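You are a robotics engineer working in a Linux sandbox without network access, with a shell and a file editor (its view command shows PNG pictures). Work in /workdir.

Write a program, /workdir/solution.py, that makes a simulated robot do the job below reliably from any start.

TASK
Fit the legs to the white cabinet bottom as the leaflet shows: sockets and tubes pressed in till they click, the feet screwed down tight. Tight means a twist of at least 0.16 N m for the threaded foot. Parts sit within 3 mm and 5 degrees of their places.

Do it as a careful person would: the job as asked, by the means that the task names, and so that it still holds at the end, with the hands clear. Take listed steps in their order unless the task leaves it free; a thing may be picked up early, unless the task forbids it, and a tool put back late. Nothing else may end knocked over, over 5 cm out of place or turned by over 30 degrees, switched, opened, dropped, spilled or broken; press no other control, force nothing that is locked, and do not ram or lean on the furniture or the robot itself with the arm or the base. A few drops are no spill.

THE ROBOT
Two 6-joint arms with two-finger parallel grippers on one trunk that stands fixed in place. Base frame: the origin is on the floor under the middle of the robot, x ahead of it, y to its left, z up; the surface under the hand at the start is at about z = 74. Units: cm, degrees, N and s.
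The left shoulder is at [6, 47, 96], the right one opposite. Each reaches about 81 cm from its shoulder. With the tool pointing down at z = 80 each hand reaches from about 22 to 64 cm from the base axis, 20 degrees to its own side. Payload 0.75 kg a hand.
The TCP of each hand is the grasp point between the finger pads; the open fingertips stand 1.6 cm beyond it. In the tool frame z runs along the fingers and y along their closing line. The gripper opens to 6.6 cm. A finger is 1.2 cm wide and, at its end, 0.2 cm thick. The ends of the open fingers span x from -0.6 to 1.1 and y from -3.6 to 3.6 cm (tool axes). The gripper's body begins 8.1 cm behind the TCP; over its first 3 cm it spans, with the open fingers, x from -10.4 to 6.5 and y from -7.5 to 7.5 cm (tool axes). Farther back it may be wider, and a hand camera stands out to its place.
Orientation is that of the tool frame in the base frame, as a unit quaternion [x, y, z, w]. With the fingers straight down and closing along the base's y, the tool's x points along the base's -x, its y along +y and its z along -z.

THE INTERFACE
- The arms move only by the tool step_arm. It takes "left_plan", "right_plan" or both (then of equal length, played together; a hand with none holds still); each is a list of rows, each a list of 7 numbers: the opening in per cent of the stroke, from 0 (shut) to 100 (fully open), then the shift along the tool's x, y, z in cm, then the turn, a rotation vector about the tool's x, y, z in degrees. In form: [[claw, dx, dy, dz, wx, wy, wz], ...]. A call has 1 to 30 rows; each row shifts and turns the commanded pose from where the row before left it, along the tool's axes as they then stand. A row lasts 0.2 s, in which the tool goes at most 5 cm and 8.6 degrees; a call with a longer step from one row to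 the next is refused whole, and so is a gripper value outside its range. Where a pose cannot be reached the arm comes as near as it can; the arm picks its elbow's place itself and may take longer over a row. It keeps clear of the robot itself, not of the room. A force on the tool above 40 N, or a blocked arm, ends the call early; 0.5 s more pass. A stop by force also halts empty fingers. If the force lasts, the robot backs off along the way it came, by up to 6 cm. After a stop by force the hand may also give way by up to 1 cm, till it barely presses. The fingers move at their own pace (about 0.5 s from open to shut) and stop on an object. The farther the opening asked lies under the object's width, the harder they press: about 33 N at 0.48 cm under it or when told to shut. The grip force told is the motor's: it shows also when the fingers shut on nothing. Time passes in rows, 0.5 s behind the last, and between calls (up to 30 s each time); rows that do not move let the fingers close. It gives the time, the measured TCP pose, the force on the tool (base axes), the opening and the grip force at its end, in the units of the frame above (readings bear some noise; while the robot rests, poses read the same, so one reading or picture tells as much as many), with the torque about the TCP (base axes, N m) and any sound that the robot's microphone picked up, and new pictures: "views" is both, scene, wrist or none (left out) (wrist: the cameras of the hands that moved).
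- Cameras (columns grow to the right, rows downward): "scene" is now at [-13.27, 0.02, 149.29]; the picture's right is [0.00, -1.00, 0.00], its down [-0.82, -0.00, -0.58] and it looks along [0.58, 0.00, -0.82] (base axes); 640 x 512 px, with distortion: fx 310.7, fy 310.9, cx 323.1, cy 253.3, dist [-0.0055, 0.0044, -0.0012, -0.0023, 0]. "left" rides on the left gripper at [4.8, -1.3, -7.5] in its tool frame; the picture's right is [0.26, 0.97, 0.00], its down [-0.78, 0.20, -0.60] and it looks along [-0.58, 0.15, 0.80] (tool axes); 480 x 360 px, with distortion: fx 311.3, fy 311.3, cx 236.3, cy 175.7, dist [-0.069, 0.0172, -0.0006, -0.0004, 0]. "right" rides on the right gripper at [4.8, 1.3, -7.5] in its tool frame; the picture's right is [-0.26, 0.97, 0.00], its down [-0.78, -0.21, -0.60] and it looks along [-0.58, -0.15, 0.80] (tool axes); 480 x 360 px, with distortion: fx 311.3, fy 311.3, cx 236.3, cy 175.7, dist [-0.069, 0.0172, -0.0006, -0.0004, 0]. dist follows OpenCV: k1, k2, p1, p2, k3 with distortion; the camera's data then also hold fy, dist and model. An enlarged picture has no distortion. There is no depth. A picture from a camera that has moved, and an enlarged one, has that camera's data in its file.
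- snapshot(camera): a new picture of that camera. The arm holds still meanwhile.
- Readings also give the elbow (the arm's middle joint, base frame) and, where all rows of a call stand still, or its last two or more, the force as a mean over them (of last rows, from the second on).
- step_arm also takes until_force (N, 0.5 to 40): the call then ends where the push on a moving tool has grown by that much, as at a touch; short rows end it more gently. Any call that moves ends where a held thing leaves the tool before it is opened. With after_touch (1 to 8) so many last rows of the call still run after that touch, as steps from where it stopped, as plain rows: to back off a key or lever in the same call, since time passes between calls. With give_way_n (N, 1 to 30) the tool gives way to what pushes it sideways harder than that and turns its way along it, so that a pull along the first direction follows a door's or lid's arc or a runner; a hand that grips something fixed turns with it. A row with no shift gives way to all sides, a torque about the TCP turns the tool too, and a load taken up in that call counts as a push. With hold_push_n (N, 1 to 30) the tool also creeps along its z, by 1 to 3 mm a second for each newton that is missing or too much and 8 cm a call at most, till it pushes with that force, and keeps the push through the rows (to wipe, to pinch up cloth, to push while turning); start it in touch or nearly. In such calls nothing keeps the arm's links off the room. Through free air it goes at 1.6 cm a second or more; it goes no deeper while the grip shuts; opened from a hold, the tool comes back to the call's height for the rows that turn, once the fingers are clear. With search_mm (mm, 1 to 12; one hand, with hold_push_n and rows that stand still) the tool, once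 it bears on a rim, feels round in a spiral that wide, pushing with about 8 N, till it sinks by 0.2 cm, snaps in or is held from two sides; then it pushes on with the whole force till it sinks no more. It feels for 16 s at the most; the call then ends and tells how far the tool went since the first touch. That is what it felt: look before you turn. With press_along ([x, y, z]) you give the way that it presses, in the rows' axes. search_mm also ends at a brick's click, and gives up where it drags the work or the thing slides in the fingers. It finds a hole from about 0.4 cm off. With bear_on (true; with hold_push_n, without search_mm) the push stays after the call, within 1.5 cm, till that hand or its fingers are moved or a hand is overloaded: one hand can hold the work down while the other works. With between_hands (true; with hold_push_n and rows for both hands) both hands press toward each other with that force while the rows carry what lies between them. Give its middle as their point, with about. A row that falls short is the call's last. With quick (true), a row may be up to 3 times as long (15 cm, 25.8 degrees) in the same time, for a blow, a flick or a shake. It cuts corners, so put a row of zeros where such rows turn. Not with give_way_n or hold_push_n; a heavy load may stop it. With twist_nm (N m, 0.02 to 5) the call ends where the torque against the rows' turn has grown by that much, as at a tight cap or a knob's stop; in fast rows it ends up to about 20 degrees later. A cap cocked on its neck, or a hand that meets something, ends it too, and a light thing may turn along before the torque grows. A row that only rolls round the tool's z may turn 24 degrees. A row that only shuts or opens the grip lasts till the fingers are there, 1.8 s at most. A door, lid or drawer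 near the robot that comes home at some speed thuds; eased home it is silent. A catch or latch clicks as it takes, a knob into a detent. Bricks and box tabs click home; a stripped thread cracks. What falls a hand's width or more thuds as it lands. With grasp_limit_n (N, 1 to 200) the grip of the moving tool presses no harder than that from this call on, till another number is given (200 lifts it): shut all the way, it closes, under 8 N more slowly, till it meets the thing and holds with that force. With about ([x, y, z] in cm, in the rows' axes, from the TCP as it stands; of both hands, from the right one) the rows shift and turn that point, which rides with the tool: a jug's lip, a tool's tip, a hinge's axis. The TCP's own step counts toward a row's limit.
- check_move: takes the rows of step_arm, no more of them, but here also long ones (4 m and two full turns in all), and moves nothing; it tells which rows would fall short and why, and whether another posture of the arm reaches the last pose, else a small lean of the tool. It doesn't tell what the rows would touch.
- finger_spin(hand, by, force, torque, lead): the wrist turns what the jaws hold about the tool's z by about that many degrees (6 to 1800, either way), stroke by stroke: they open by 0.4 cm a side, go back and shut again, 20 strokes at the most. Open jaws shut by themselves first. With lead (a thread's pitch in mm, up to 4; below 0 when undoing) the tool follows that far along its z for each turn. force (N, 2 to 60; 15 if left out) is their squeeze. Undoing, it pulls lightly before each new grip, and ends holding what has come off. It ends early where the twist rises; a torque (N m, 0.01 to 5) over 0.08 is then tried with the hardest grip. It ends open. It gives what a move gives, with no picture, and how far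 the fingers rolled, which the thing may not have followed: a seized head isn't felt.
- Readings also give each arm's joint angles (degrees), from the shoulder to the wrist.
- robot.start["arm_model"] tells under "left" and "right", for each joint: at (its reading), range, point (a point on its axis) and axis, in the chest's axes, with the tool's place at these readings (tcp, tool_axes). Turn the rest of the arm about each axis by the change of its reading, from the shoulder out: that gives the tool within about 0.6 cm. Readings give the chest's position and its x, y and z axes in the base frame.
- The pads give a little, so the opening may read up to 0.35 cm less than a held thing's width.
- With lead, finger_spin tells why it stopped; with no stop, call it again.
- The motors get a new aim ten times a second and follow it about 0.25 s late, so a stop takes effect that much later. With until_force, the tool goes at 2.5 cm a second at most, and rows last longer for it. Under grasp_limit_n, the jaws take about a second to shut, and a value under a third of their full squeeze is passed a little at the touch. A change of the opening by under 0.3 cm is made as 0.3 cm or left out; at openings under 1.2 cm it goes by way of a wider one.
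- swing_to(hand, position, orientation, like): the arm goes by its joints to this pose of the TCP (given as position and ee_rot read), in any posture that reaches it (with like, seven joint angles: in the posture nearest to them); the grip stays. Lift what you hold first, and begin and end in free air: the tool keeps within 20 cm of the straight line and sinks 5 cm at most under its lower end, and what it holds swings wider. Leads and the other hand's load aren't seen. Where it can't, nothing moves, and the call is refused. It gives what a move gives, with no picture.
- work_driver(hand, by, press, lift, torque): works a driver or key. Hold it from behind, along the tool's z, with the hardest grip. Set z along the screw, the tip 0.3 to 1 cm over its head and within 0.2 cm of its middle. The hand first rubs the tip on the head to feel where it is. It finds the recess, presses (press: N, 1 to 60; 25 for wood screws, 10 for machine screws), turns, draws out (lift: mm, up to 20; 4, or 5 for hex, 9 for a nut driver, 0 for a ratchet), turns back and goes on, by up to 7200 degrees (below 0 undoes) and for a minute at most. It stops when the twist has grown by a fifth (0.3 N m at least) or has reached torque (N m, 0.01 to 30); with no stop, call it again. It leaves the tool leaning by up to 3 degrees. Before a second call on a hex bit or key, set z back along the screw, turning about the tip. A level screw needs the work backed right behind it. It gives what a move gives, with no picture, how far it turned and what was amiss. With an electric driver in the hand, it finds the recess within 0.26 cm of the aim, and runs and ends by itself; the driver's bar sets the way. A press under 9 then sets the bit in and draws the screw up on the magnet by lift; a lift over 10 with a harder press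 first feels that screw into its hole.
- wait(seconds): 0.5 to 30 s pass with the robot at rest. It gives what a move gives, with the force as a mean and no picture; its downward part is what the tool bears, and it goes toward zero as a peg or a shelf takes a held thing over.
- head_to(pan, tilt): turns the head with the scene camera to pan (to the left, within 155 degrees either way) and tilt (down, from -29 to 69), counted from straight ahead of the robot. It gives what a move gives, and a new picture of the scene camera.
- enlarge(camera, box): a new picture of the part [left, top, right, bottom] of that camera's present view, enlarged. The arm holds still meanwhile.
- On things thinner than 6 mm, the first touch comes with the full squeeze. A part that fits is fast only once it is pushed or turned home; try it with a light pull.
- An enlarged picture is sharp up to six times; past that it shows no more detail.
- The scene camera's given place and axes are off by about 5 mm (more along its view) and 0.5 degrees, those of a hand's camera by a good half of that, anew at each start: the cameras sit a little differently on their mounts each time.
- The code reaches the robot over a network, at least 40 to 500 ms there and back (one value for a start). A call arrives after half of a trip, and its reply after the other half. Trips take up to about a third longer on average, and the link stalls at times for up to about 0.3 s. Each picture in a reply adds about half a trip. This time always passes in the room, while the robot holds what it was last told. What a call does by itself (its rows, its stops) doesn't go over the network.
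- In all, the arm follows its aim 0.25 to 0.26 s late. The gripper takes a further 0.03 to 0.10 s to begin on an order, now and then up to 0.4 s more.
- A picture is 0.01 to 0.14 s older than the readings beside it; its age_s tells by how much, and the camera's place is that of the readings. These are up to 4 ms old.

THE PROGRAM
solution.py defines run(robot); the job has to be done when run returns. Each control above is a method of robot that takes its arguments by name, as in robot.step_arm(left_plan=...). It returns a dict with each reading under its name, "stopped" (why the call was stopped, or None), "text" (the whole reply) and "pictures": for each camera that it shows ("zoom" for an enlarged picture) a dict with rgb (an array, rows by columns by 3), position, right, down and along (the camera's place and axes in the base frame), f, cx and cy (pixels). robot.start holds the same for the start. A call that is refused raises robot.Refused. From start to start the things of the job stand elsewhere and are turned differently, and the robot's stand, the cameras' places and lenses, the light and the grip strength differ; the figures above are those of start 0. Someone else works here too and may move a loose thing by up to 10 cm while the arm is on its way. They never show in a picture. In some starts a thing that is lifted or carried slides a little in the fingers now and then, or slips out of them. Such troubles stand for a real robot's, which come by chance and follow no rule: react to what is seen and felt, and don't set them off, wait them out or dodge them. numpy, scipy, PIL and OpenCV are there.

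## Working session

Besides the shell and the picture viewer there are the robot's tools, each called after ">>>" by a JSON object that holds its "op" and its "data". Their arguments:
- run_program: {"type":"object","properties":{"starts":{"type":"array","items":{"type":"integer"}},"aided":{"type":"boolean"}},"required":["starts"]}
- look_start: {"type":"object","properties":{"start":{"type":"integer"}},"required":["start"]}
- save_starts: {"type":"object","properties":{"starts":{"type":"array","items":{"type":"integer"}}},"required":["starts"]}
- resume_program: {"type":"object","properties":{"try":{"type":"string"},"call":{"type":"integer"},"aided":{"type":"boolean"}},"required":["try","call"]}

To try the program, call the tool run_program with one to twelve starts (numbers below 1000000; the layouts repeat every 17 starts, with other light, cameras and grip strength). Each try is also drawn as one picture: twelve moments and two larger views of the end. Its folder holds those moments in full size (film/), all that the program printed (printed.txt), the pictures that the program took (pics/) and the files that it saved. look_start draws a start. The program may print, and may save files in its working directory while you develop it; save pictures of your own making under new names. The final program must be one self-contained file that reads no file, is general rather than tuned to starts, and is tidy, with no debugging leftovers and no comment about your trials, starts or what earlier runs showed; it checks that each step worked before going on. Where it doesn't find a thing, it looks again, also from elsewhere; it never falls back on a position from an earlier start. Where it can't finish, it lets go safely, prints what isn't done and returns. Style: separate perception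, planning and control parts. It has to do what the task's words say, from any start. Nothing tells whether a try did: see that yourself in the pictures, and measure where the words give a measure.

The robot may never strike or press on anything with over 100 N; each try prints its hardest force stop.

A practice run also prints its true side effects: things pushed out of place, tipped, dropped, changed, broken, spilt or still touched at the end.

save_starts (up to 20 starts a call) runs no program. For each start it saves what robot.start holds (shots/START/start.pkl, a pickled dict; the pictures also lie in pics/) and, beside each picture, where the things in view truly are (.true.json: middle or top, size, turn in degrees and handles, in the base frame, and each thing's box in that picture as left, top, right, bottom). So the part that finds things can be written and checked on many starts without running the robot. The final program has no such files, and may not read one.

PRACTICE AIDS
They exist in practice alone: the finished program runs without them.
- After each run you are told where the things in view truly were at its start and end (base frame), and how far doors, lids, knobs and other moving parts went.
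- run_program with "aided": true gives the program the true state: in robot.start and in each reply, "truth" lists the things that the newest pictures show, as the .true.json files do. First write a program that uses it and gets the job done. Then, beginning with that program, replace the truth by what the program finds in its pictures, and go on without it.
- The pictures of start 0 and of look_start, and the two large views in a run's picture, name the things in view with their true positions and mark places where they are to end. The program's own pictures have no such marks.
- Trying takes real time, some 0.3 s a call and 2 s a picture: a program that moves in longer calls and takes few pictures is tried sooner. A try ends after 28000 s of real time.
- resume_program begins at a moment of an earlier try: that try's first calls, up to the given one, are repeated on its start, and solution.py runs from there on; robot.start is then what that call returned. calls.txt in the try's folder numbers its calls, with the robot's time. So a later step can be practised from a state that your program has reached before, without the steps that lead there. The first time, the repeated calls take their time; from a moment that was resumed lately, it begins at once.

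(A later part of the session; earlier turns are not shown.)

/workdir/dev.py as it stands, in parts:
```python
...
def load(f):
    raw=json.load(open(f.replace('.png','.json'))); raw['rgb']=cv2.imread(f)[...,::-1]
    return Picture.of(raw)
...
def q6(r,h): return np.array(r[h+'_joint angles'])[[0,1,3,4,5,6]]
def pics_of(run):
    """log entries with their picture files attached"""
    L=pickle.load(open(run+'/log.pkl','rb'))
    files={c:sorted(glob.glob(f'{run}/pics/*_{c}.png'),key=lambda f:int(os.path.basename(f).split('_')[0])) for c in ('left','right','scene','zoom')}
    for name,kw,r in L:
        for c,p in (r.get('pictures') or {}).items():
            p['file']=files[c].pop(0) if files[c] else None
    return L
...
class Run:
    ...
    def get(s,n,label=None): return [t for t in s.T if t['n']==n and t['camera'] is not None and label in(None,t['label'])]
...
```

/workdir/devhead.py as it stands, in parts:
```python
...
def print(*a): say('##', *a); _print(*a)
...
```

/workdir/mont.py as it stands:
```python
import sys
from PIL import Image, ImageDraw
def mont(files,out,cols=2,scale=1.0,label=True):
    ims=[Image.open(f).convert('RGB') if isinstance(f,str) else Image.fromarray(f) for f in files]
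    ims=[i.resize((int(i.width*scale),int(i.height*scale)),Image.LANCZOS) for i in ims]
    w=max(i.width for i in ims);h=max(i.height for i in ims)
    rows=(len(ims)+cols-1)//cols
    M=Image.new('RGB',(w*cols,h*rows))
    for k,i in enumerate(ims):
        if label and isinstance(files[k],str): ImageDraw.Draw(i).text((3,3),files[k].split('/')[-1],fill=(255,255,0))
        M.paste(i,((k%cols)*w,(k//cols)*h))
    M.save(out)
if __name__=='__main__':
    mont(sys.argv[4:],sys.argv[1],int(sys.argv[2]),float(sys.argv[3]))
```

```bash
cd /workdir && cat src/35_scene.py src/36_parts.py
```

```text
# ======================================================================================
# Perception: the table from above
# ======================================================================================

FIELD = np.array([[15.0, -70.0], [80.0, 70.0]])     # the part of the table top that is looked at
PIXELS_A_CM = 10.0


def overhead(tiles):
    """Joins pictures that were taken from one place into one that looks straight down from there."""
    eye = tiles[0].eye
    camera = pose(np.array([[0, -1, 0], [-1, 0, 0], [0, 0, -1.0]]), eye)
    focal, centre = [PIXELS_A_CM * (eye[2] - TABLE)] * 2, PIXELS_A_CM * (FIELD[1] - eye[:2])[::-1]
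    rows, columns = (PIXELS_A_CM * (FIELD[1] - FIELD[0])).astype(int)
    view = Picture(np.zeros((rows, columns, 3)), focal, centre, camera)
    points = view.ground(np.stack(np.meshgrid(np.arange(columns), np.arange(rows)), -1), TABLE)
    depth = np.full((rows, columns), -np.inf)
    for tile in tiles:
        pixels = tile.project(points)
        inside = np.minimum(pixels, tile.size - pixels).min(-1)
        colours, better, both = tile.colours(pixels), inside > depth, (inside > 0) & (depth > 0)
        if both.sum() > 500:
            colours *= np.median((view.rgb[both] + 1) / (colours[both] + 1), axis=0)
        view.rgb[better], depth[better] = colours[better], inside[better]
    return view


def sight_of(picture, thing, move, screens=(), spacing=5.0):
    """The thing in the picture; move(x) is the nudge of the thing for the unknowns x."""
    to_camera = inverse(picture.camera)
    return Sight(picture, thing.shape, lambda x: to_camera @ thing.moved(move(x)).pose,
                 [(s.shape, to_camera @ s.pose) for s in screens], spacing)


def level(x):
    """The nudge of a thing that slides on the table by x, y and a turn."""
    return np.array([x[0], x[1], 0, 0, 0, x[2]])


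def ramp(x, low, high):
    return np.clip((x - low) / (high - low), 0, 1).astype(np.float32)


class Overview:
    """The overhead picture, and how much each pixel looks like the panel, a board or a part."""

    def __init__(self, tiles):
        self.picture = picture = overhead(tiles)
        smooth = cv2.GaussianBlur(picture.rgb, (0, 0), 1.5) + 1
        (left, top), (right, bottom) = picture.project([(62, 50, TABLE), (32, -50, TABLE)]).astype(int)
        wood = smooth / np.median(smooth[top:bottom:3, left:right:3].reshape(-1, 3), axis=0)
        self.brightness = wood.mean(-1)
        warmth = (wood[..., 0] - wood[..., 2]) / (wood[..., 0] + wood[..., 2])
        self.grey = ramp(warmth - 0.3 * np.maximum(0.5 - self.brightness, 0), -0.07, -0.125)
        self.white = self.grey * ramp(self.brightness, 0.7, 1.0)
        self.brown = ramp(warmth, -0.02, 0.035)

    def slab_guesses(self, shape, top, colour, count=5):
        """Poses at which the top face of a slab matches the picture's edges and colours best."""
        view, step = self.picture, 4
        maps = np.concatenate([view.edge_maps(8), colour[None]])[:, ::step, ::step]
        points, ways = shape.edges(1000 * UP, 1.0)
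        points, ways = points[points[:, 2] == 0], ways[points[:, 2] == 0]
        grid = np.linspace(-0.9, 0.9, 6)
        inner = np.array([(u, v, 0) for u in grid for v in grid]) * points.max(0)
        scale = view.focal[0] / (view.eye[2] - top) / step
        pad = int(scale * length(points).max()) + 1
        rows, columns = maps.shape[1:]
        maps = np.pad(maps, ((0, 0), (pad, pad), (pad, pad)))
        best, best_yaw = np.zeros((rows, columns), np.float32), np.zeros((rows, columns))
        for yaw in range(0, 180, 3):
            R = view.camera[:3, :3].T @ turn("z", yaw)[:3, :3]
            at = np.round(scale * np.vstack([points, inner]) @ R[:2].T).astype(int) + pad
            kinds = np.r_[direction_index(ways @ R.T, 90), [8] * len(inner)]
            match = sum(maps[k, v:v + rows, u:u + columns] for k, (u, v) in zip(kinds, at))
            best_yaw[match > best] = yaw
            best = np.maximum(best, match)
        guesses = []
        for _ in range(count):
            v, u = np.unravel_index(np.argmax(best), best.shape)
            guesses.append(Thing(shape, shift(view.ground((step * u, step * v), top)) @ turn("z", best_yaw[v, u])))
            cv2.circle(best, (int(u), int(v)), int(3 * scale), 0, -1)
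        return guesses

    def slabs(self, shape, top, colour, count):
        """The best matches of a slab that do not overlap."""
        ranked = []
        for guess in self.slab_guesses(shape, top, colour, 3 * count):
            thing, score = fit_slab(self.picture, guess)
            ranked.append((score + colour[self.picture.silhouette([thing])].mean(), thing))
        found = []
        for score, thing in sorted(ranked, key=lambda pair: -pair[0]):
            if score > 0.85 and all(length(thing.middle - other.middle) > 19 for other in found):
                found.append(thing)
        return found[:count]

    def panel(self):
        return next(iter(self.slabs(PANEL, TABLE + PANEL_THICKNESS, self.white, 1)), None)

    def boards(self):
        return self.slabs(BOARD, TABLE + BOARD_THICKNESS, self.brown, 2)

    def again(self, thing, top, colour, legs):
        """A slab that was last known so, with these parts standing on it; None if it does not show."""
        yaw = heading(thing.pose[:3, 0])

        def fitted(guess):
            T = shift(*guess.middle[:2], top) @ turn("z", yaw + wrap(heading(guess.pose[:3, 0]) - yaw, 180))
            screens = [part(kind, T @ shift(*site, kind.seat)) for site, kinds in legs.items() for kind in kinds]
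            seen, score = fit_slab(self.picture, Thing(thing.shape, T), screens, (14, 8, 5, 3, 2))
            free = self.picture.silhouette([seen]) & ~self.picture.silhouette(screens)
            return score + colour[free].mean(), seen

        best = fitted(thing)
        if best[0] < 1.25 or length(best[1].middle - thing.middle) > 0.5:
            guesses = [g for g in self.slab_guesses(thing.shape, top, colour) if length(g.middle - thing.middle) < 18]
            best = max([best] + [fitted(guess) for guess in guesses], key=lambda pair: pair[0])
        say(f"   slab {best[0]:.2f} moved {offset(thing.pose, best[1].pose)}") if thing.shape is PANEL or length(best[1].middle - thing.middle) > .15 else 0  #DEV
        return best[1] if best[0] > 0.85 else None

    def table_edge(self, slabs, outward):
        """The first long line beyond the slabs in this direction, as (n, d): the table is where n . p < d."""
        view, outward = self.picture, np.array(outward, float)
        along = np.cross(outward, UP)
        free = cv2.dilate(view.silhouette(slabs).astype(np.uint8), np.ones((25, 25))) == 0
        centre = np.r_[slabs[0].middle[:2], TABLE]
        begin, run = (((slabs[0].corners - centre) @ outward).max() + 1, 45) if outward[0] else (50, 22)
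        outs, runs, slopes = np.arange(begin, 80, 0.1), np.arange(-1, 1, 0.02) * run, np.arange(-0.15, 0.15, 0.005)
        points = centre + (outs[:, None, None] + slopes[:, None] * runs)[..., None] * outward + runs[:, None] * along
        at = np.round(view.project(points)).astype(int)
        seen = view.inside(at)
        at = at.clip(0, view.size - 1)
        seen &= free[at[..., 1], at[..., 0]]
        strength = view.edge_maps(3)[4 if outward[0] else 0][at[..., 1], at[..., 0]]
        match = (strength * seen).sum(-1) / (seen.sum(-1) + 25)
        if match.max() < 0.3:
            return outward, (np.c_[FIELD, [0, 0]] @ outward).max()
        first = np.argmax(match.max(1) > max(0.3, 0.6 * match.max()))
        row, column = np.unravel_index(np.argmax(match[first:first + 8]), (8, len(slopes)))
        normal = unit(outward - slopes[column] * along)
        return normal, normal @ (centre + outs[first + row] * outward)

    def table(self, slabs):
        return Table([self.table_edge(slabs, outward) for outward in ((-1, 0, 0), (0, 1, 0), (0, -1, 0))])

    def leaflet(self, panel):
        """A block that holds the standing leaflet: the wide pale patch that runs out at the top of the picture."""
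        view, size = self.picture, int(6 * PIXELS_A_CM)
        pale = ((self.grey > 0.5) & ~view.silhouette([panel])).astype(np.uint8)
        pale = cv2.morphologyEx(np.pad(pale, ((size, 0), (0, 0)), mode="edge"), cv2.MORPH_CLOSE, np.ones((5, 5)))
        pale = cv2.morphologyEx(pale, cv2.MORPH_OPEN, np.ones((size, size)))[size:]
        patches = [c[:, 0] for c in cv2.findContours(pale, cv2.RETR_EXTERNAL, cv2.CHAIN_APPROX_SIMPLE)[0]]
        patches = [c for c in patches if c[:, 1].min() == 0 and abs(view.ground(c, TABLE)[:, 1].mean()) < 45]
        if not patches:
            return []
        base = view.ground(cv2.convexHull(max(patches, key=cv2.contourArea))[:, 0], TABLE)
        corners = [base + step for step in ((-1, 0, 0), (20, 0, 0), (7, 0, 27), (14, 0, 27))]
        return [Thing(Shape([Block(np.vstack(corners))]), np.eye(4))]


def fit_slab(picture, thing, screens=(), reaches=(10, 5, 3, 2)):
    fit = fit_edges([sight_of(picture, thing, level, screens)], [1.5, 1.5, 5], reaches=reaches)
    return thing.moved(level(fit.x)), fit.score


def camera_error(picture, slabs):
    """The nudge of the camera under which slabs of known size, lying level, fit the picture best."""
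    def place(k):
        return lambda x: inverse(nudge(picture.camera, x)) @ nudge(slabs[k].pose, level(x[6 + 3 * k:]))

    sights = [Sight(picture, thing.shape, place(k)) for k, thing in enumerate(slabs)]
    return fit_edges(sights, [0.1, 0.1, 1.0, 0.6, 0.6, 0.05] + [3, 3, 3] * len(slabs), reaches=(10, 8, 5, 3, 2)).x[:6]
def ray_doubt(ray, across, along, turning):
    """The covariance of a nudge that is less sure along the line of sight."""
    ray = unit(ray)
    doubt = np.eye(6) * turning ** 2
    doubt[:3, :3] = across ** 2 * np.eye(3) + (along ** 2 - across ** 2) * np.outer(ray, ray)
    return doubt


def lowered(thing, eye, drop):
    """The thing moved along the line of sight till it stands that much lower."""
    ray = thing.middle - eye
    return thing.moved(np.r_[ray * -drop / ray[2], 0, 0, 0])


def restings(thing, eye, slabs):
    """Where on its line of sight a part can rest, each with the height of what bears it."""
    lowest, found = thing.corners[:, 2].min(), []
    for slab_ in slabs:
        top = slab_.middle[2]
        drops = [lowest - top]
        if slab_.shape is BOARD and thing.tilt < 10:
            drops = [thing.pose[2, 3] + thing.kind.sunk - top]
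        found += [t for t in (lowered(thing, eye, drop) for drop in drops) if slab_.covers(t.middle)]
    low = lowered(thing, eye, lowest - TABLE)
    if all(s.distance(apply(low.pose, low.kind.inner)).min() > -0.6 for s in slabs):
        found.append(low)
    return found


class PartFinder:
    """Explains the grey and black patches of an overview, one after another, as parts."""

    SURE, LIKELY = 1.05, 0.58

    def __init__(self, overview, slabs, fixed, table):
        self.view, self.slabs, self.fixed = overview.picture, slabs, list(fixed)
        view, bright = self.view, overview.brightness
        panel = view.silhouette(slabs[:1])
        rows, columns = np.indices(panel.shape)
        self.grey = overview.grey * (table.inside(view.ground(np.stack([columns, rows], -1), TABLE + 1)) > -1)
        self.grey *= ramp(bright, 1.45, 1.25)
        self.grey *= np.where(panel, ramp(bright / np.percentile(bright[panel], 70), 0.85, 0.7), 1)
        self.likeness = {k: self.grey * ramp(bright, k.tones[0] - 0.1, k.tones[0] + 0.05)
                         * ramp(bright, k.tones[1] + 0.1, k.tones[1] - 0.1) for k in KINDS}
        self.taken = view.silhouette(self.fixed)
        self.scores = {}

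    def rate(self, thing):
        """The evidence for a part after it is fitted to the edges, and the part so fitted."""
        view = self.view
        screens = [s for s in self.slabs + self.fixed if length(s.middle - thing.middle) < 24]
        sight = sight_of(view, thing, lambda x: x, screens, 3.0)
        fit = fit_edges([sight], ray_doubt(thing.middle - view.eye, 0.5, 0.05, 8.0), reaches=(6, 4, 3, 2))
        thing, support = thing.moved(fit.x), sight.support(fit.x)
        gain = 2.2 * self.likeness[thing.kind] - 1.2
        for screen in screens:
            to_screen = inverse(screen.pose)
            if screen.shape.hides(apply(to_screen @ thing.pose, thing.kind.inner), apply(to_screen, view.eye)).sum() > 2:
                gain = np.where(view.silhouette([screen]), gain.clip(min=-0.2), gain)
        area = gain[view.silhouette([thing]) & ~self.taken].sum() / PIXELS_A_CM ** 2
        edges = support.sum() / (len(support) + 35)
        return 1.2 * edges + min(area / 60, 0.65, 1.5 * edges) - 0.1 * (thing.tilt > 110), thing

    def guesses(self, seed, count=7):
        """The kinds, attitudes and places near this pixel that match best."""
        view, steps = self.view, np.arange(-39, 40, 3)
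        shifts = np.stack(np.meshgrid(steps, steps), -1).reshape(-1, 2)
        near = tuple((seed + shifts).clip(0, view.size - 1).T[::-1])
        shifts = shifts[self.grey[near] > 0.3]
        middle, ranked = view.ground(seed, TABLE + 2.5), []
        for kind in KINDS:
            if self.likeness[kind][near].sum() < 0.2 * len(shifts):
                continue
            maps = np.concatenate([view.edge_maps(4), (np.where(self.taken, 0.4, self.likeness[kind]))[None]])
            for attitude in kind.attitudes:
                thing = kind.at(middle, attitude)
                inner = apply(thing.pose, kind.inner)
                inner = view.project(inner[inner[:, 2] > thing.pose[2, 3] + kind.sunk] if thing.tilt < 1 else inner)
                _, pixels, normals = sight_of(view, thing, lambda x: x, spacing=6.0).samples(np.zeros(6))
                at = (np.round(np.vstack([pixels, inner])).astype(int) + shifts[:, None]).clip(0, view.size - 1)
                found = maps[np.r_[direction_index(normals), [8] * len(inner)], at[..., 1], at[..., 0]]
                match = found[:, :len(pixels)].sum(1) / (len(pixels) + 12) + found[:, len(pixels):].mean(1)
                ranked.append((match.max() + 0.08 * (thing.tilt < 1), kind, attitude, shifts[np.argmax(match)]))
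        ranked.sort(key=lambda entry: -entry[0])
        best = [e for kind in KINDS for e in [e for e in ranked if e[1] is kind][:count] if e[0] > ranked[0][0] - 0.3]
        return [kind.at(view.ground(seed + d, middle[2]), attitude) for _, kind, attitude, d in best]

    def accept(self, score, thing):
        thing = min(restings(thing, self.view.eye, self.slabs) or [thing], key=lambda t: length(t.middle - thing.middle))
        self.scores[thing] = score
        self.taken |= self.view.silhouette([thing])

    def explain(self, least):
        tried = np.zeros(self.taken.shape, np.uint8)
        while True:
            left = (self.grey > 0.6) & (cv2.dilate(self.taken.astype(np.uint8), np.ones((5, 5))) == 0)
            left = cv2.morphologyEx(left.astype(np.uint8), cv2.MORPH_CLOSE, np.ones((3, 3)))
            depth = cv2.distanceTransform(left, cv2.DIST_L2, 3) * (tried == 0)
            seed = np.array(np.unravel_index(np.argmax(depth), depth.shape))[::-1]
            if depth.max() < 0.85 * PIXELS_A_CM:
                return
            rated = [self.rate(t) for guess in self.guesses(seed) for t in restings(guess, self.view.eye, self.slabs)]
            score, thing = max(rated, key=lambda pair: pair[0], default=(0, None))
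            if score > least:
                self.accept(score, thing)
            cv2.circle(tried, seed.tolist(), int(max(depth.max(), 15 if score > least else 30)), 1, -1)

    def find(self, expected=()):
        """The loose parts, best first. Those that are expected are tried at their places first."""
        for score, thing in map(self.rate, expected):
            if score > self.SURE:
                self.accept(score, thing)
        self.explain(self.SURE)
        self.explain(self.LIKELY)
        return sorted(self.scores, key=lambda thing: -self.scores[thing])
```

```bash
cd /workdir && cat runs/020_start3/dev.txt | cut -c1-200 | sed -n 1,200p
```

```text
  10     37    view 0.90 n 398 miss [ 0.4   0.18  0.43  0.61  1.44 -2.11]
  12     44    view 0.74 n 428 miss [ 0.25  0.15 -0.16  0.14 -0.    0.05]
  14     48    view 0.74 n 189 miss [ 0.11  0.02 -0.12  0.02  0.35  0.04]
  16     52    view 0.94 n 299 miss [ 0.04 -0.02  0.    0.01  0.09 -0.1 ]
  18     58    view 0.76 n 243 miss [-0.01 -0.05  0.    0.08 -0.04 -0.02]
  20     62    view 0.78 n 409 miss [ 0.01 -0.    0.05  0.03 -0.05  0.02]
  22     65    view 0.75 n 369 miss [-0.04  0.02 -0.02 -0.01 -0.04 -0.  ]
  24     71    view 0.90 n 327 miss [ 0.05 -0.11 -0.03  0.16  0.17 -0.03]
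  26     74    view 0.90 n 295 miss [ 0.05 -0.08  0.    0.1   0.08  0.01]
  32     83    slab 1.80 moved [-0.    0.    0.    0.    0.    0.01]
  32     83 left cal [ 0.04 -0.36  0.11  0.78  1.06 -2.02  0.72  0.    0.03  0.04  0.31  0.01 -0.12 -0.13 -0.14  0.05  0.03]
  34     99    view 0.85 n 424 miss [ 0.33 -0.33 -0.16 -1.58 -0.17  2.  ]
  36    106    view 0.71 n 260 miss [ 0.14 -0.23  0.32 -0.43 -0.37 -0.36]
  38    110    view 0.69 n 289 miss [ 0.09  0.08  0.05 -0.1   0.06 -0.02]
  40    117    view 0.73 n 260 miss [ 0.04  0.02 -0.    0.08  0.12  0.01]
  42    120    view 0.70 n 289 miss [ 0.03  0.1   0.13 -0.05  0.12 -0.09]
  44    125    view 0.65 n 188 miss [-0.14  0.04 -0.06 -0.12 -0.19  0.05]
  46    129    view 0.81 n 245 miss [-0.09  0.11 -0.01 -0.18 -0.11 -0.04]
  48    132    view 0.85 n 497 miss [-0.06 -0.06 -0.03  0.05 -0.02 -0.05]
  50    136    view 0.64 n 341 miss [ 0.09 -0.02  0.   -0.04  0.06  0.07]
  55    143    slab 1.80 moved [ 0.   -0.    0.    0.    0.   -0.01]
  55    143 right cal [-0.14  0.29  0.33 -0.7   0.89 -1.99  0.33  0.06  0.14 -0.16 -0.41  0.04  0.19 -0.08 -0.27  0.05 -0.04]
  55    143 socket at [35.78 21.24 75.9 ] tilt 32 to (-9.0, 7.8) by left cost 0.5
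  58    160    part 0.74 at [35.8  21.27 75.8 ] tilt 31 off [ 0.02  0.04 -0.1 ]
  58    160    pick cost 0.5 lean 31 roll [0. 0. 0.] opening 6.0
  60    163    at grasp [-0.19 -0.02 -0.07 -0.18 -0.06  0.22] F [ 6.8 -7.  -0.9]
  63    167    held 0.76 gap 3.96 moved [ 0.06  0.03 -0.18 -0.57 -0.04  0.25]
  67    172    held 0.78 gap 3.96 moved [-0.01  0.    0.   -0.1  -0.13 -0.01]
  67    172    panel 0.87 moved [ 0.02 -0.   -0.02  0.   -0.01  0.03]
  67    172    place (-9.0, 7.8) cost 0.0
  70    175    held 0.79 gap 3.96 moved [ 0.    0.    0.   -0.04  0.03 -0.03]
  70    175    panel 0.84 moved [-0.03  0.02  0.01 -0.03  0.    0.04]
  70    175    hover [0.07 0.17 1.59] [ 0.25 -0.02  0.26] bias [-0.04 -0.12  0.  ]
  71    176    near [ 0.02 -0.04  1.47]
  72    178    probe [ 0.27 -0.29  1.2 ] F [-0.4  2.5 14.2]
  75    181    held 0.78 gap 3.96 moved [-0.   -0.    0.    0.03 -0.05 -0.03]
  75    181    panel 0.84 moved [ 0.02  0.   -0.   -0.03 -0.    0.02]
  75    181    hover [-0.24  0.08  1.68] [-0.05  0.2   0.24] bias [-0.06 -0.01  0.  ]
  76    182    near [-0.06 -0.06  1.43]
  77    183    probe [ 0.14 -0.28  1.19] F [ 2.1 -3.6 18. ]
  80    186    held 0.78 gap 3.96 moved [-0.01 -0.   -0.01  0.09 -0.43 -0.02]
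  80    186    panel 0.85 moved [-0.02 -0.01  0.   -0.03  0.   -0.01]
  80    186    hover [-0.23  0.17  1.65] [-0.04  0.67  0.1 ] bias [-0.02  0.09  0.  ]
  81    187    near [-0.05  0.27  1.38]
  82    188    probe [-0.01  0.09  0.59] F [-3.8  3.9  2.4]
  83    189    in [0.   0.08 0.11] F [ 1.9 -4.6  7.7]
  84    190    press 6 [-0.16 -0.14  2.38] F [-1.6  1.1 13.9]
  85    191    ! snap None
  85    191    press 12 [-0.18 -0.1   2.3 ] F [ 7.  -8.6 11.4]
  86    192 ## socket 1 clicked home
  87    194    slide [ 0.59  0.35 -0.03  0.25 -0.43  1.15] F [ 8.8 -8.9 -6. ]
  88    196    slide [-0.3  -0.09 -0.02  0.09 -0.06  0.59] F [ 5.6 -6.  -8.5]
  93    202    panel 0.79 moved [-0.    0.06  0.01  0.22 -0.03  1.2 ]
  94    203    height 0.75 miss [0.01 0.01 0.02] tilt 0.0
  99    209    slab 1.89 moved [-0.01 -0.01  0.02 -0.13  0.04 -0.01]
  99    209 socket at [50.58 21.41 75.91] tilt 31 to (9.0, -7.8) by left cost 5.0
 101    223    part 0.74 at [50.63 21.44 75.83] tilt 31 off [ 0.05  0.03 -0.07]
 101    223    pick cost 5.0 lean 17 roll [0. 0. 0.] opening 6.0
 103    227    at grasp [-0.02  0.    0.05  0.16  0.11 -0.27] F [ 3.2 -2.8  3. ]
 106    230    held 0.78 gap 4.07 moved [-0.05  0.01 -0.1  -0.06 -0.16 -0.49]
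 110    236    held 0.76 gap 4.07 moved [ 0.   -0.   -0.   -0.05  0.   -0.17]
 110    236    panel 0.76 moved [-0.03  0.03 -0.01  0.    0.    0.01]
 110    236    place (9.0, -7.8) cost 4.7
 113    239    held 0.76 gap 4.07 moved [ 0.    0.    0.   -0.02  0.01 -0.  ]
 113    239    panel 0.79 moved [ 0.01  0.01 -0.    0.   -0.   -0.04]
 113    239    hover [ 0.1  -0.19  1.98] [-0.66 -0.5  -0.04] bias [-0.07  0.13  0.  ]
 114    240    near [-0.15  0.16  1.18]
 115    241    probe [-0.03  0.1   0.7 ] F [ 2.3 -4.6  3.4]
 116    242    in [-0.05  0.23  0.11] F [-9.1 12.2  5.7]
 117    244    press 6 [-0.09  0.26  2.48] F [ 14.3 -18.3  10.3]
 118    245    press 12 [-0.17  0.38  2.46] F [ 15.4 -20.7  14.5]
 119    246    press 17 [-0.18  0.46  2.44] F [ 5.8 -7.8 19.7]
 120    247    ! snap None
 120    247    press 21 [-0.24  0.6   2.3 ] F [ 16.8 -21.5  24.2]
 121    248 ## socket 2 clicked home
 125    254    panel 0.85 moved [-0.26  0.57 -0.01  0.14  0.09  0.58]
 126    255    height 0.78 miss [-0.01  0.01  0.02] tilt 0.3
 131    262    slab 1.88 moved [ 0.   -0.02 -0.02 -0.15 -0.09 -0.07]
 131    262 socket at [52.17 50.68 75.96] tilt 32 to (9.0, 7.8) by left cost 0.9
 133    278    part 0.76 at [52.34 50.8  75.83] tilt 31 off [ 0.18  0.12 -0.13]
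 133    278    pick cost 1.3 lean 31 roll [0. 0. 0.] opening 6.0
 135    282    at grasp [-0.07  0.08 -0.11 -0.21 -0.06  0.23] F [20.2  2.  -4.2]
 138    285    held 0.74 gap 4.07 moved [ 0.    0.02 -0.17  0.04  0.5   0.27]
 142    294    held 0.78 gap 4.07 moved [-0.    0.    0.01 -0.04 -0.04  0.02]
 142    294    panel 0.84 moved [ 0.   -0.    0.01  0.11 -0.02 -0.11]
 142    294    place (9.0, 7.8) cost 0.0
 145    297    held 0.79 gap 4.07 moved [ 0.   -0.   -0.    0.01  0.01  0.02]
 145    297    panel 0.89 moved [-0.01  0.02  0.01 -0.01  0.01  0.13]
 145    297    hover [0.05 0.12 1.6 ] [ 0.2  -0.01 -0.16] bias [-0.   -0.11  0.  ]
 146    298    near [-0.01 -0.03  1.37]
 147    299    probe [ 0.2  -0.3   1.21] F [-0.8  2.9  8.9]
 150    302    held 0.79 gap 4.07 moved [-0.01  0.    0.   -0.02 -0.26 -0.01]
 150    302    panel 0.88 moved [ 0.01  0.01 -0.02  0.03 -0.02 -0.01]
 150    302    hover [ 0.06 -0.    1.83] [-0.2   0.05  0.08] bias [-0.16  0.07  0.  ]
 151    303    near [-0.01  0.15  1.52]
 152    305    probe [-0.03  0.15  1.18] F [ 6.7 -5.1 14.3]
 155    308    held 0.79 gap 4.07 moved [-0.01 -0.   -0.    0.07 -0.28  0.04]
 155    308    panel 0.88 moved [ 0.   -0.01  0.02 -0.01  0.02 -0.02]
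 155    308    hover [-0.15 -0.11  1.71] [-0.26  0.33 -0.07] bias [-0.03  0.06  0.  ]
 156    309    near [0.04 0.04 1.37]
 157    310    probe [-0.06  0.05  0.6 ] F [ 4.  -4.5  3.8]
 158    311    in [-0.06  0.03  0.17] F [ 3.4 -3.1  2.9]
 159    312    press 6 [-0.23 -0.03  2.4 ] F [ 7.9 -7.7 11.6]
 160    313    press 12 [-0.25 -0.02  2.38] F [11.9 -9.4 15.6]
 161    314    press 17 [-0.25 -0.01  2.37] F [ 3.4 -3.2 17.9]
 162    315    press 21 [-0.25 -0.01  2.34] F [ 13.3 -12.   22.2]
 163    316    ! snap None
 163    316    press 25 [-0.28  0.    2.25] F [ 1.8 -1.6 20.3]
 164    317 ## socket 3 clicked home
 168    322    panel 0.81 moved [-0.12  0.12  0.    0.06  0.01  0.25]
 169    323    height 0.75 miss [-0.01 -0.03  0.02] tilt 0.2
 174    330    slab 1.88 moved [ 0.01 -0.05  0.01 -0.17  0.    0.04]
 174    330 socket at [59.97 22.54 75.91] tilt 32 to (-9.0, -7.8) by left cost 7.0
 177    348    part 0.79 at [60.04 22.58 75.84] tilt 31 off [ 0.07  0.04 -0.07]
 177    348    pick cost 7.1 lean 30 roll [0. 0. 0.] opening 6.0
 179    351    at grasp [-0.04 -0.26 -0.12  0.01  0.05  0.05] F [-14.7  10.4   3. ]
 182    355    held 0.74 gap 4.07 moved [-0.08  0.01 -0.21 -0.02 -0.27  0.36]
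 186    362    held 0.66 gap 4.07 moved [-0.    0.01 -0.   -0.14 -0.07 -0.06]
 186    362    panel 0.82 moved [-0.01  0.02  0.    0.    0.    0.05]
 186    362    place (-9.0, -7.8) cost 6.3
 189    365    held 0.71 gap 4.07 moved [ 0.   -0.    0.01  0.04  0.08 -0.04]
 189    365    panel 0.86 moved [ 0.02 -0.   -0.    0.   -0.   -0.01]
 189    365    hover [ 0.13 -0.08  2.47] [-0.32 -0.21  0.33] bias [-0.1   0.07  0.  ]
 190    367    near [ 0.03 -0.08  2.46]
 191    369    probe [ 0.   -0.08  2.42] F [-1.8  2.3  1.5]
 194    373    held 0.68 gap 4.07 moved [ 0.   -0.   -0.    0.06 -0.05  0.  ]
 194    373    panel 0.76 moved [-0.01 -0.    0.    0.    0.    0.01]
 194    373    hover [ 0.16 -0.33  4.14] [-1.13 -0.26  0.58] bias [-0.21  0.36  0.  ]
 195    375    near [-0.01 -0.09  3.73]
 196    378    probe [ 0.05 -0.1   2.94] F [ 0.3 -2.5  1.8]
 199    382    held 0.67 gap 4.07 moved [ 0.    0.   -0.   -0.05  0.01  0.02]
 199    382    panel 0.81 moved [ 0.01 -0.01 -0.   -0.   -0.   -0.03]
 199    382    hover [-0.09 -0.01  4.16] [-1.15  0.02  0.24] bias [-0.18  0.43  0.  ]
 200    384    near [-0.03  0.01  3.89]
 201    388    probe [-0.13  0.22  2.49] F [-2.4  8.1  2.5]
 204    392    held 0.69 gap 4.07 moved [ 0.    0.    0.   -0.01  0.01 -0.01]
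 204    392    panel 0.82 moved [ 0.    0.04 -0.01  0.    0.    0.04]
 204    392    hover [0.1  0.02 4.07] [-0.95 -0.09  0.51] bias [-0.2   0.32  0.  ]
 205    394    near [ 0.02 -0.    3.69]
 206    397    probe [ 0.05 -0.11  3.02] F [ 1.4 -3.1  3.2]
 209    401    held 0.68 gap 4.07 moved [-0.   -0.    0.    0.01  0.01  0.02]
 209    401    panel 0.82 moved [-0.03 -0.03  0.01 -0.   -0.   -0.02]
 209    401    hover [0.05 0.   4.16] [-1.04 -0.17  0.52] bias [-0.25  0.41  0.  ]
 210    403    near [-0.08  0.09  3.59]
 211    406    probe [-0.03 -0.09  2.9 ] F [ 0.2 -1.8  3.5]
 214    410    held 0.67 gap 4.07 moved [ 0.    0.   -0.   -0.02 -0.02 -0.01]
 214    410    panel 0.82 moved [ 0.02  0.   -0.   -0.   -0.   -0.03]
 214    410    hover [-0.09  0.12  4.04] [-1.06  0.12  0.42] bias [-0.21  0.39  0.  ]
 215    412    near [-0.17  0.35  3.33]
 216    415    probe [-0.06  0.14  2.66] F [-2.3  3.9  2.6]
 219    419    held 0.68 gap 4.07 moved [-0.   -0.    0.    0.02 -0.   -0.01]
 219    419    panel 0.82 moved [-0.01 -0.    0.    0.    0.    0.01]
 219    419    hover [ 0.18 -0.05  4.04] [-1.28 -0.21  0.26] bias [-0.3   0.38  0.  ]
 220    421    near [-0.06 -0.03  3.63]
 221    424    probe [-0.16 -0.16  2.96] F [ 0.7 -3.6  2.4]
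 224    428    held 0.68 gap 4.07 moved [ 0.   -0.   -0.    0.01  0.01 -0.01]
 224    428    panel 0.82 moved [-0.01  0.02 -0.    0.    0.    0.02]
 224    428    hover [ 0.   -0.    4.05] [-1.03  0.08  0.42] bias [-0.22  0.46  0.  ]
 225    431    near [-0.01  0.03  3.9 ]
 226    434    probe [ 0.04 -0.02  2.96] F [ 0.7 -2.3  2.2]
 227    435 ## the socket did not go in
 229    440    held 0.67 gap 4.07 moved [-0.    0.    0.01 -0.05  0.04  0.08]
 231    444    put [ 0.2  -0.16  1.91 -1.14  0.12  0.53] F [ 2.7 -1.7  2.9]
 239    456    slab 1.88 moved [ 0.01 -0.04  0.   -0.   -0.   -0.04]
 239    456 socket at [59.97 11.83 75.99] tilt 1 to (-9.0, -7.8) by left cost 3.1
 241    472    part 0.72 at [60.04 11.86 75.93] tilt 0 off [ 0.06  0.04 -0.06]
 241    472    pick cost 3.1 lean 20 roll [0. 0. 0.] opening 6.0
 243    476    at grasp [ 0.06 -0.04  0.08  0.19 -0.13 -0.01] F [-16.   10.8   2.4]
 246    480    held 0.69 gap 3.96 moved [-0.09  0.02 -0.01 -0.32 -0.28 -0.09]
 250    486    held 0.68 gap 3.96 moved [-0.   -0.    0.    0.08 -0.    0.07]
 250    486    panel 0.83 moved [ 0.    0.   -0.02  0.   -0.    0.06]
 250    486    place (-9.0, -7.8) cost 2.7
 253    489    held 0.69 gap 3.96 moved [0.   0.   0.01 0.01 0.11 0.  ]
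 253    489    panel 0.85 moved [-0.02  0.02  0.   -0.    0.   -0.03]
 253    489    hover [ 0.02 -0.13  1.67] [ 0.05 -0.12  0.27] bias [0.01 0.12 0.  ]
 254    490    near [-0.03 -0.04  1.47]
 255    492    probe [0.06 0.04 0.54] F [ 1.  -4.8  4.6]
 256    493    in [0.06 0.07 0.36] F [-1.   0.1  3.3]
 257    494    press 6 [-0.26  0.32  2.66] F [0.4 0.5 3. ]
 258    494    press 12 [-0.27  0.31  2.65] F [-0.3 -0.3  3.1]
 259    495    press 17 [-0.27  0.31  2.64] F [-0.2 -0.6  3. ]
 260    496    press 21 [-0.27  0.32  2.62] F [ 0.5 -0.4  2.3]
 261    497    press 25 [-0.28  0.32  2.61] F [-0.7 -0.2  2.6]
 262    498    press 28 [-0.26  0.33  2.59] F [-0.7  0.9  2.4]
 263    498    press 31 [-0.27  0.34  2.56] F [-0.9  0.3  2.5]
 264    499    press 34 [-0.27  0.34  2.55] F [-0.5 -1.1  2.2]
 265    500    press 37 [-0.26  0.33  2.53] F [0.  0.3 3.8]
 266    501    press 40 [-0.28  0.33  2.53] F [-0.3  0.2  4.1]
 267    502    press 44 [-0.28  0.33  2.53] F [-0.2 -1.   3.7]
 272    509    panel 0.51 moved [ 0.79 -0.82  0.03 -0.01 -0.06  1.41]
 273    511    height 0.21 miss [-0.09 -0.34  1.28] tilt 0.6
 279    521    slab 1.80 moved [-0.   -0.02 -0.02  0.01  0.06 -0.01]
 284    539    panel 0.43 moved [-0.28 -0.15  0.03  0.16 -0.31  0.55]
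 286    543    ! None stopped in row 5 (right hand): the force on the tool passed its limit at 49 N (the readings are from after the stop); the commanded pose is now the measured one
 286    543 ## the right arm was stopped: stopped in row 5 (right hand): the force on the tool passed its limit at 49 N (the readings are from after the stop); the commanded pose is now the measured o
 291    550    slab 1.81 moved [ 0.36  0.07 -0.1  -0.16  0.31 -0.54]
 293    565    panel 0.42 moved [ 0.17 -0.21 -0.06  0.27  0.09  0.9 ]
 295    569    at grasp [ 0.   -0.02  0.04 -0.09  0.05  0.04] F [1.9 2.6 3. ]
 297    572    press 6 [0.18 0.02 2.48] F [-0.6  2.5 11.4]
 298    572    press 12 [0.17 0.01 2.46] F [-1.1 -0.1 15.5]
```

```bash
cd /workdir && cat > an4.py <<'E'
from dev import *
R=Run('20:3')
st=R.L[0][2]
print(st['arm_model']['left']['range'])
for n in list(range(186,200))+list(range(229,233))+list(range(250,273)):
    name,kw,r=R.L[n]
    if 'left_position' in r:
        print(n,name,q6(r,'left'),np.array(r['left_position']),np.array(r['left_elbow']), r.get('stopped'))
print(R.L[191][2]['text'])
print(R.L[262][2]['text'])
E
python3 an4.py
```

```text
[[-175.0, 175.0], [-104.0, 70.0], [0.0, 0.0], [2.0, 178.0], [-175.0, 175.0], [-105.0, 126.0], [-175.0, 175.0]]
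186 step_arm [  77.5   46.1   71.8  -33.1   45.6 -108.1] [26.35 -8.97 81.43] [ 11.6   21.92 112.5 ] None
187 step_arm [  75.5   43.5   79.1  -35.9   40.9 -105.7] [27.78 -6.51 80.44] [ 12.31  22.79 113.7 ] None
188 step_arm [  75.4   43.4   79.3  -36.2   40.7 -105.3] [27.83 -6.49 80.45] [ 12.31  22.79 113.7 ] None
189 step_arm [  75.4   43.5   79.3  -36.3   40.7 -105.3] [27.83 -6.47 80.41] [ 12.31  22.79 113.7 ] None
190 step_arm [  75.5   43.5   79.4  -36.2   40.7 -105.1] [27.73 -6.47 80.4 ] [ 12.2   22.81 113.7 ] None
191 step_arm [  75.5   43.5   79.4  -36.1   40.6 -105.3] [27.71 -6.47 80.36] [ 12.2   22.81 113.7 ] None
192 step_arm [  75.5   40.1   78.   -33.3   44.  -108.6] [27.77 -6.82 83.96] [ 12.    23.92 115.08] None
193 step_arm [  75.5   41.8   79.   -35.5   41.6 -106.1] [27.86 -6.72 82.13] [ 12.1   23.41 114.4 ] None
194 step_arm [  75.5   41.8   79.1  -35.5   41.6 -106. ] [27.86 -6.7  82.08] [ 12.08  23.3  114.4 ] None
195 step_arm [  75.6   41.8   79.9  -35.8   41.1 -105.7] [27.69 -6.46 81.66] [ 12.08  23.3  114.4 ] None
196 step_arm [  75.5   42.6   80.3  -36.8   39.9 -104.4] [27.73 -6.46 80.88] [ 12.19  23.1  114.1 ] None
197 step_arm [  75.6   39.1   78.9  -34.3   43.4 -107.4] [27.8  -6.78 84.62] [ 11.9   24.2  115.51] None
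198 step_arm [  75.5   41.    80.3  -35.4   41.1 -106.1] [27.61 -6.4  82.16] [ 12.01  23.6  114.71] None
199 step_arm [  75.5   41.    80.4  -35.4   41.  -106.1] [27.62 -6.39 82.09] [ 12.01  23.6  114.71] None
229 step_arm [  39.    51.4   57.9  -25.5   47.6 -125.3] [59.53 11.8  83.12] [ 27.1   29.91 110.09] None
230 step_arm [  39.    53.3   58.7  -26.2   45.4 -123.6] [59.4  11.81 80.84] [ 27.39  29.59 109.19] None
231 step_arm [  39.    54.9   58.5  -26.9   44.  -122.6] [59.52 11.72 79.42] [ 27.7   29.41 108.38] None
232 step_arm [  39.1   54.9   58.5  -27.1   43.9 -122.4] [59.55 11.71 79.44] [ 27.7   29.41 108.38] None
250 step_arm [  74.9   40.9   78.   -16.7   44.3 -135.7] [24.63 -6.47 81.68] [ 12.3   23.69 114.81] None
251 step_arm [  71.5   43.7   74.5  -15.3   44.1 -140. ] [27.78 -6.65 80.81] [ 13.91  23.29 113.59] None
252 step_arm [  71.4   44.4   75.1  -16.    42.9 -139. ] [27.89 -6.47 79.91] [ 13.99  23.1  113.3 ] None
253 step_arm [  71.4   44.4   75.2  -15.9   42.8 -139.1] [27.9  -6.4  79.83] [ 14.12  23.1  113.31] None
254 step_arm [  71.3   44.4   75.6  -15.5   42.4 -139.5] [27.88 -6.31 79.63] [ 14.12  23.1  113.31] None
255 step_arm [  71.2   45.1   76.5  -16.3   40.5 -138.6] [27.94 -6.21 78.7 ] [ 14.19  22.91 112.99] None
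256 step_arm [  71.2   45.2   76.6  -16.4   40.2 -138.5] [27.94 -6.19 78.51] [ 14.18  22.88 112.91] None
257 step_arm [  71.3   45.3   76.6  -16.5   40.1 -138.4] [27.87 -6.19 78.4 ] [ 14.22  22.79 112.8 ] None
258 step_arm [  71.3   45.4   76.6  -16.5   40.1 -138.4] [27.86 -6.19 78.39] [ 14.22  22.79 112.8 ] None
259 step_arm [  71.3   45.4   76.6  -16.5   40.1 -138.4] [27.86 -6.19 78.38] [ 14.22  22.79 112.8 ] None
260 step_arm [  71.3   45.4   76.6  -16.5   40.1 -138.4] [27.86 -6.19 78.36] [ 14.22  22.79 112.8 ] None
261 step_arm [  71.3   45.4   76.6  -16.5   40.1 -138.4] [27.86 -6.19 78.35] [ 14.22  22.79 112.8 ] None
262 step_arm [  71.3   45.4   76.6  -16.5   40.1 -138.4] [27.88 -6.17 78.32] [ 14.22  22.79 112.8 ] None
263 step_arm [  71.3   45.4   76.6  -16.5   40.1 -138.4] [27.87 -6.16 78.29] [ 14.22  22.79 112.8 ] None
264 step_arm [  71.3   45.4   76.6  -16.5   40.  -138.4] [27.87 -6.16 78.28] [ 14.22  22.79 112.8 ] None
265 step_arm [  71.3   45.5   76.6  -16.5   40.  -138.4] [27.87 -6.16 78.27] [ 14.22  22.79 112.8 ] None
266 step_arm [  71.3   45.5   76.6  -16.5   40.  -138.4] [27.85 -6.17 78.27] [ 14.22  22.79 112.8 ] None
267 step_arm [  71.3   45.5   76.6  -16.5   40.  -138.4] [27.85 -6.17 78.27] [ 14.22  22.79 112.8 ] None
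268 step_arm [  71.8   41.1   75.5  -23.8   35.7 -137.8] [29.41 -9.25 84.45] [ 13.5  24.  114.7] None
269 step_arm [  71.9   41.    75.5  -23.4   35.6 -138.2] [29.33 -9.36 84.62] [ 13.5  24.  114.7] None
270 step_arm [  71.9   40.9   75.4  -23.4   35.5 -138.1] [29.34 -9.4  84.7 ] [ 13.51  23.98 114.82] None
271 step_arm [  74.9   23.7   85.1  -33.4   31.2 -133.7] [26.92 -8.78 97.69] [ 10.61  30.11 121.1 ] None
272 step_arm [  75.    23.7   85.2  -33.4   31.2 -133.6] [26.87 -8.75 97.66] [ 10.48  30.09 121.1 ] None
time: 368.8
left_position: [27.71, -6.47, 80.36]
left_ee_rot: [0.94, -0.211, 0.26, 0.072]
left_force: [-1.8, 2.3, 1.5]
left_wrist_torque: [0.19, 0.0, 0.15]
left_finger_gap: 4.07
left_finger_force: 32.9
left_joint angles: [75.5, 43.5, 0.0, 79.4, -36.1, 40.6, -105.3]
left_elbow: [12.2, 22.81, 113.7]
left hand out of reach, approached as far as the arm can: row 7 (row 7: the arm would meet the robot's body; short by 0.4 cm and 0.0 degrees)
right_position: [30.73, -58.5, 104.6]
right_ee_rot: [0.218, 0.976, -0.003, 0.004]
right_force: [0.2, -0.6, 1.4]
right_wrist_torque: [-0.03, 0.01, -0.01]
right_finger_gap: 6.59
right_finger_force: 0.0
right_joint angles: [-24.8, -16.5, 0.0, 110.1, -0.2, 85.9, 0.4]
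right_elbow: [3.39, -45.8, 126.5]
left joints allow a turn about the tool's z of: [0.0, -280.0]
chest position: [0.01, 0.02, 96.01]
chest axes: [[1.0, 0.0, 0.0], [0.0, 1.0, 0.0], [0.0, 0.0, 1.0]]
head pan, tilt: [0.0, 52.0]
time: 497.7
left_position: [27.88, -6.17, 78.32]
left_ee_rot: [0.921, -0.341, 0.175, 0.068]
left_force: [-0.7, 0.9, 2.4]
left_wrist_torque: [0.02, 0.04, 0.02]
left_finger_gap: 3.96
left_finger_force: 32.9
left_joint angles: [71.3, 45.4, 0.0, 76.6, -16.5, 40.1, -138.4]
left_elbow: [14.22, 22.79, 112.8]
left hand out of reach, approached as far as the arm can: row 1 (row 1: the arm would meet the robot's body; short by 0.7 cm and 1.0 degrees)
right_position: [30.73, -58.5, 104.6]
right_ee_rot: [0.218, 0.976, -0.003, 0.004]
right_force: [0.5, 0.2, 0.2]
right_wrist_torque: [-0.04, 0.02, 0.0]
right_finger_gap: 6.59
right_finger_force: 0.0
right_joint angles: [-24.8, -16.5, 0.0, 110.1, -0.2, 85.9, 0.4]
right_elbow: [3.39, -45.8, 126.5]
left joints allow a turn about the tool's z of: [30.0, -310.0]
chest position: [0.01, 0.02, 96.01]
chest axes: [[1.0, 0.0, 0.0], [0.0, 1.0, 0.0], [0.0, 0.0, 1.0]]
head pan, tilt: [0.0, 52.0]
```

```bash
cd /workdir && cat > an5.py <<'E'
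from dev import *
import re,collections
for d in sorted(glob.glob('runs/0*')):
    if not os.path.exists(d+'/log.pkl'): continue
    try: L=pickle.load(open(d+'/log.pkl','rb'))
    except Exception as e: continue
    c=collections.Counter(); ex={}
    for i,e in enumerate(L):
        r=e[2]
        if not isinstance(r,dict): continue
        for l in r.get('text','').splitlines():
            if 'out of reach' in l or 'short by' in l:
                k=re.sub(r'[\d.]+','#',l)[:170]; c[k]+=1; ex.setdefault(k,i)
    for k in c: print(d,c[k],ex[k],k)
R=Run('20:3'); print({k:v for k,v in R.L[191][2].items() if k not in('text','truth')})
print([ (n,e[0]) for n,e in enumerate(R.L) if e[0]=='check_move'])
E
python3 an5.py; grep -l check_move exp/* | head
```

```text
runs/005_start0 1 7 left hand would fall short: row # (row #: the arm is stretched; short by # cm and # degrees; no clear posture reaches the last pose from here)
runs/008_start0 3 8 left hand out of reach, approached as far as the arm can: row # (row #: the arm is stretched; short by # cm and # degrees)
runs/008_start0 4 69 right hand out of reach, approached as far as the arm can: row # (row #: the arm is stretched; short by # cm and # degrees)
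runs/008_start14 2 8 left hand out of reach, approached as far as the arm can: row # (row #: the arm is stretched; short by # cm and # degrees)
runs/008_start14 1 88 right hand out of reach, approached as far as the arm can: row # (row #: the arm is stretched; short by # cm and # degrees)
runs/008_start17 1 42 left hand out of reach, approached as far as the arm can: row # (row #: the arm is stretched; short by # cm and # degrees)
runs/008_start17 4 71 right hand out of reach, approached as far as the arm can: row # (row #: the arm is stretched; short by # cm and # degrees)
runs/020_start1 9 206 left hand out of reach, approached as far as the arm can: row # (row #: the arm would meet the robot's body; short by # cm and # degrees)
runs/020_start1 1 293 right hand out of reach, approached as far as the arm can: row # (row #: the arm would meet the robot's body; short by # cm and # degrees)
runs/020_start3 13 188 left hand out of reach, approached as far as the arm can: row # (row #: the arm would meet the robot's body; short by # cm and # degrees)
{'stopped': None, 'time': 368.8, 'left_position': [27.71, -6.47, 80.36], 'left_ee_rot': [0.94, -0.211, 0.26, 0.072], 'left_force': [-1.8, 2.3, 1.5], 'left_wrist_torque': [0.19, 0.0, 0.15], 'left_finger_gap': 4.07, 'left_finger_force': 32.9, 'left_joint angles': [75.5, 43.5, 0.0, 79.4, -36.1, 40.6, -105.3], 'left_elbow': [12.2, 22.81, 113.7], 'left hand out of reach, approached as far as the arm can': "row 7 (row 7: the arm would meet the robot's body; short by 0.4 cm and 0.0 degrees)", 'right_position': [30.73, -58.5, 104.6], 'right_ee_rot': [0.218, 0.976, -0.003, 0.004], 'right_force': [0.2, -0.6, 1.4], 'right_wrist_torque': [-0.03, 0.01, -0.01], 'right_finger_gap': 6.59, 'right_finger_force': 0.0, 'right_joint angles': [-24.8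, -16.5, 0.0, 110.1, -0.2, 85.9, 0.4], 'right_elbow': [3.39, -45.8, 126.5], "left joints allow a turn about the tool's z of": [0.0, -280.0], 'chest position': [0.01, 0.02, 96.01], 'chest axes': [[1.0, 0.0, 0.0], [0.0, 1.0, 0.0], [0.0, 0.0, 1.0]], 'head pan, tilt': [0.0, 52.0], 'pictures': {}}
[]
```

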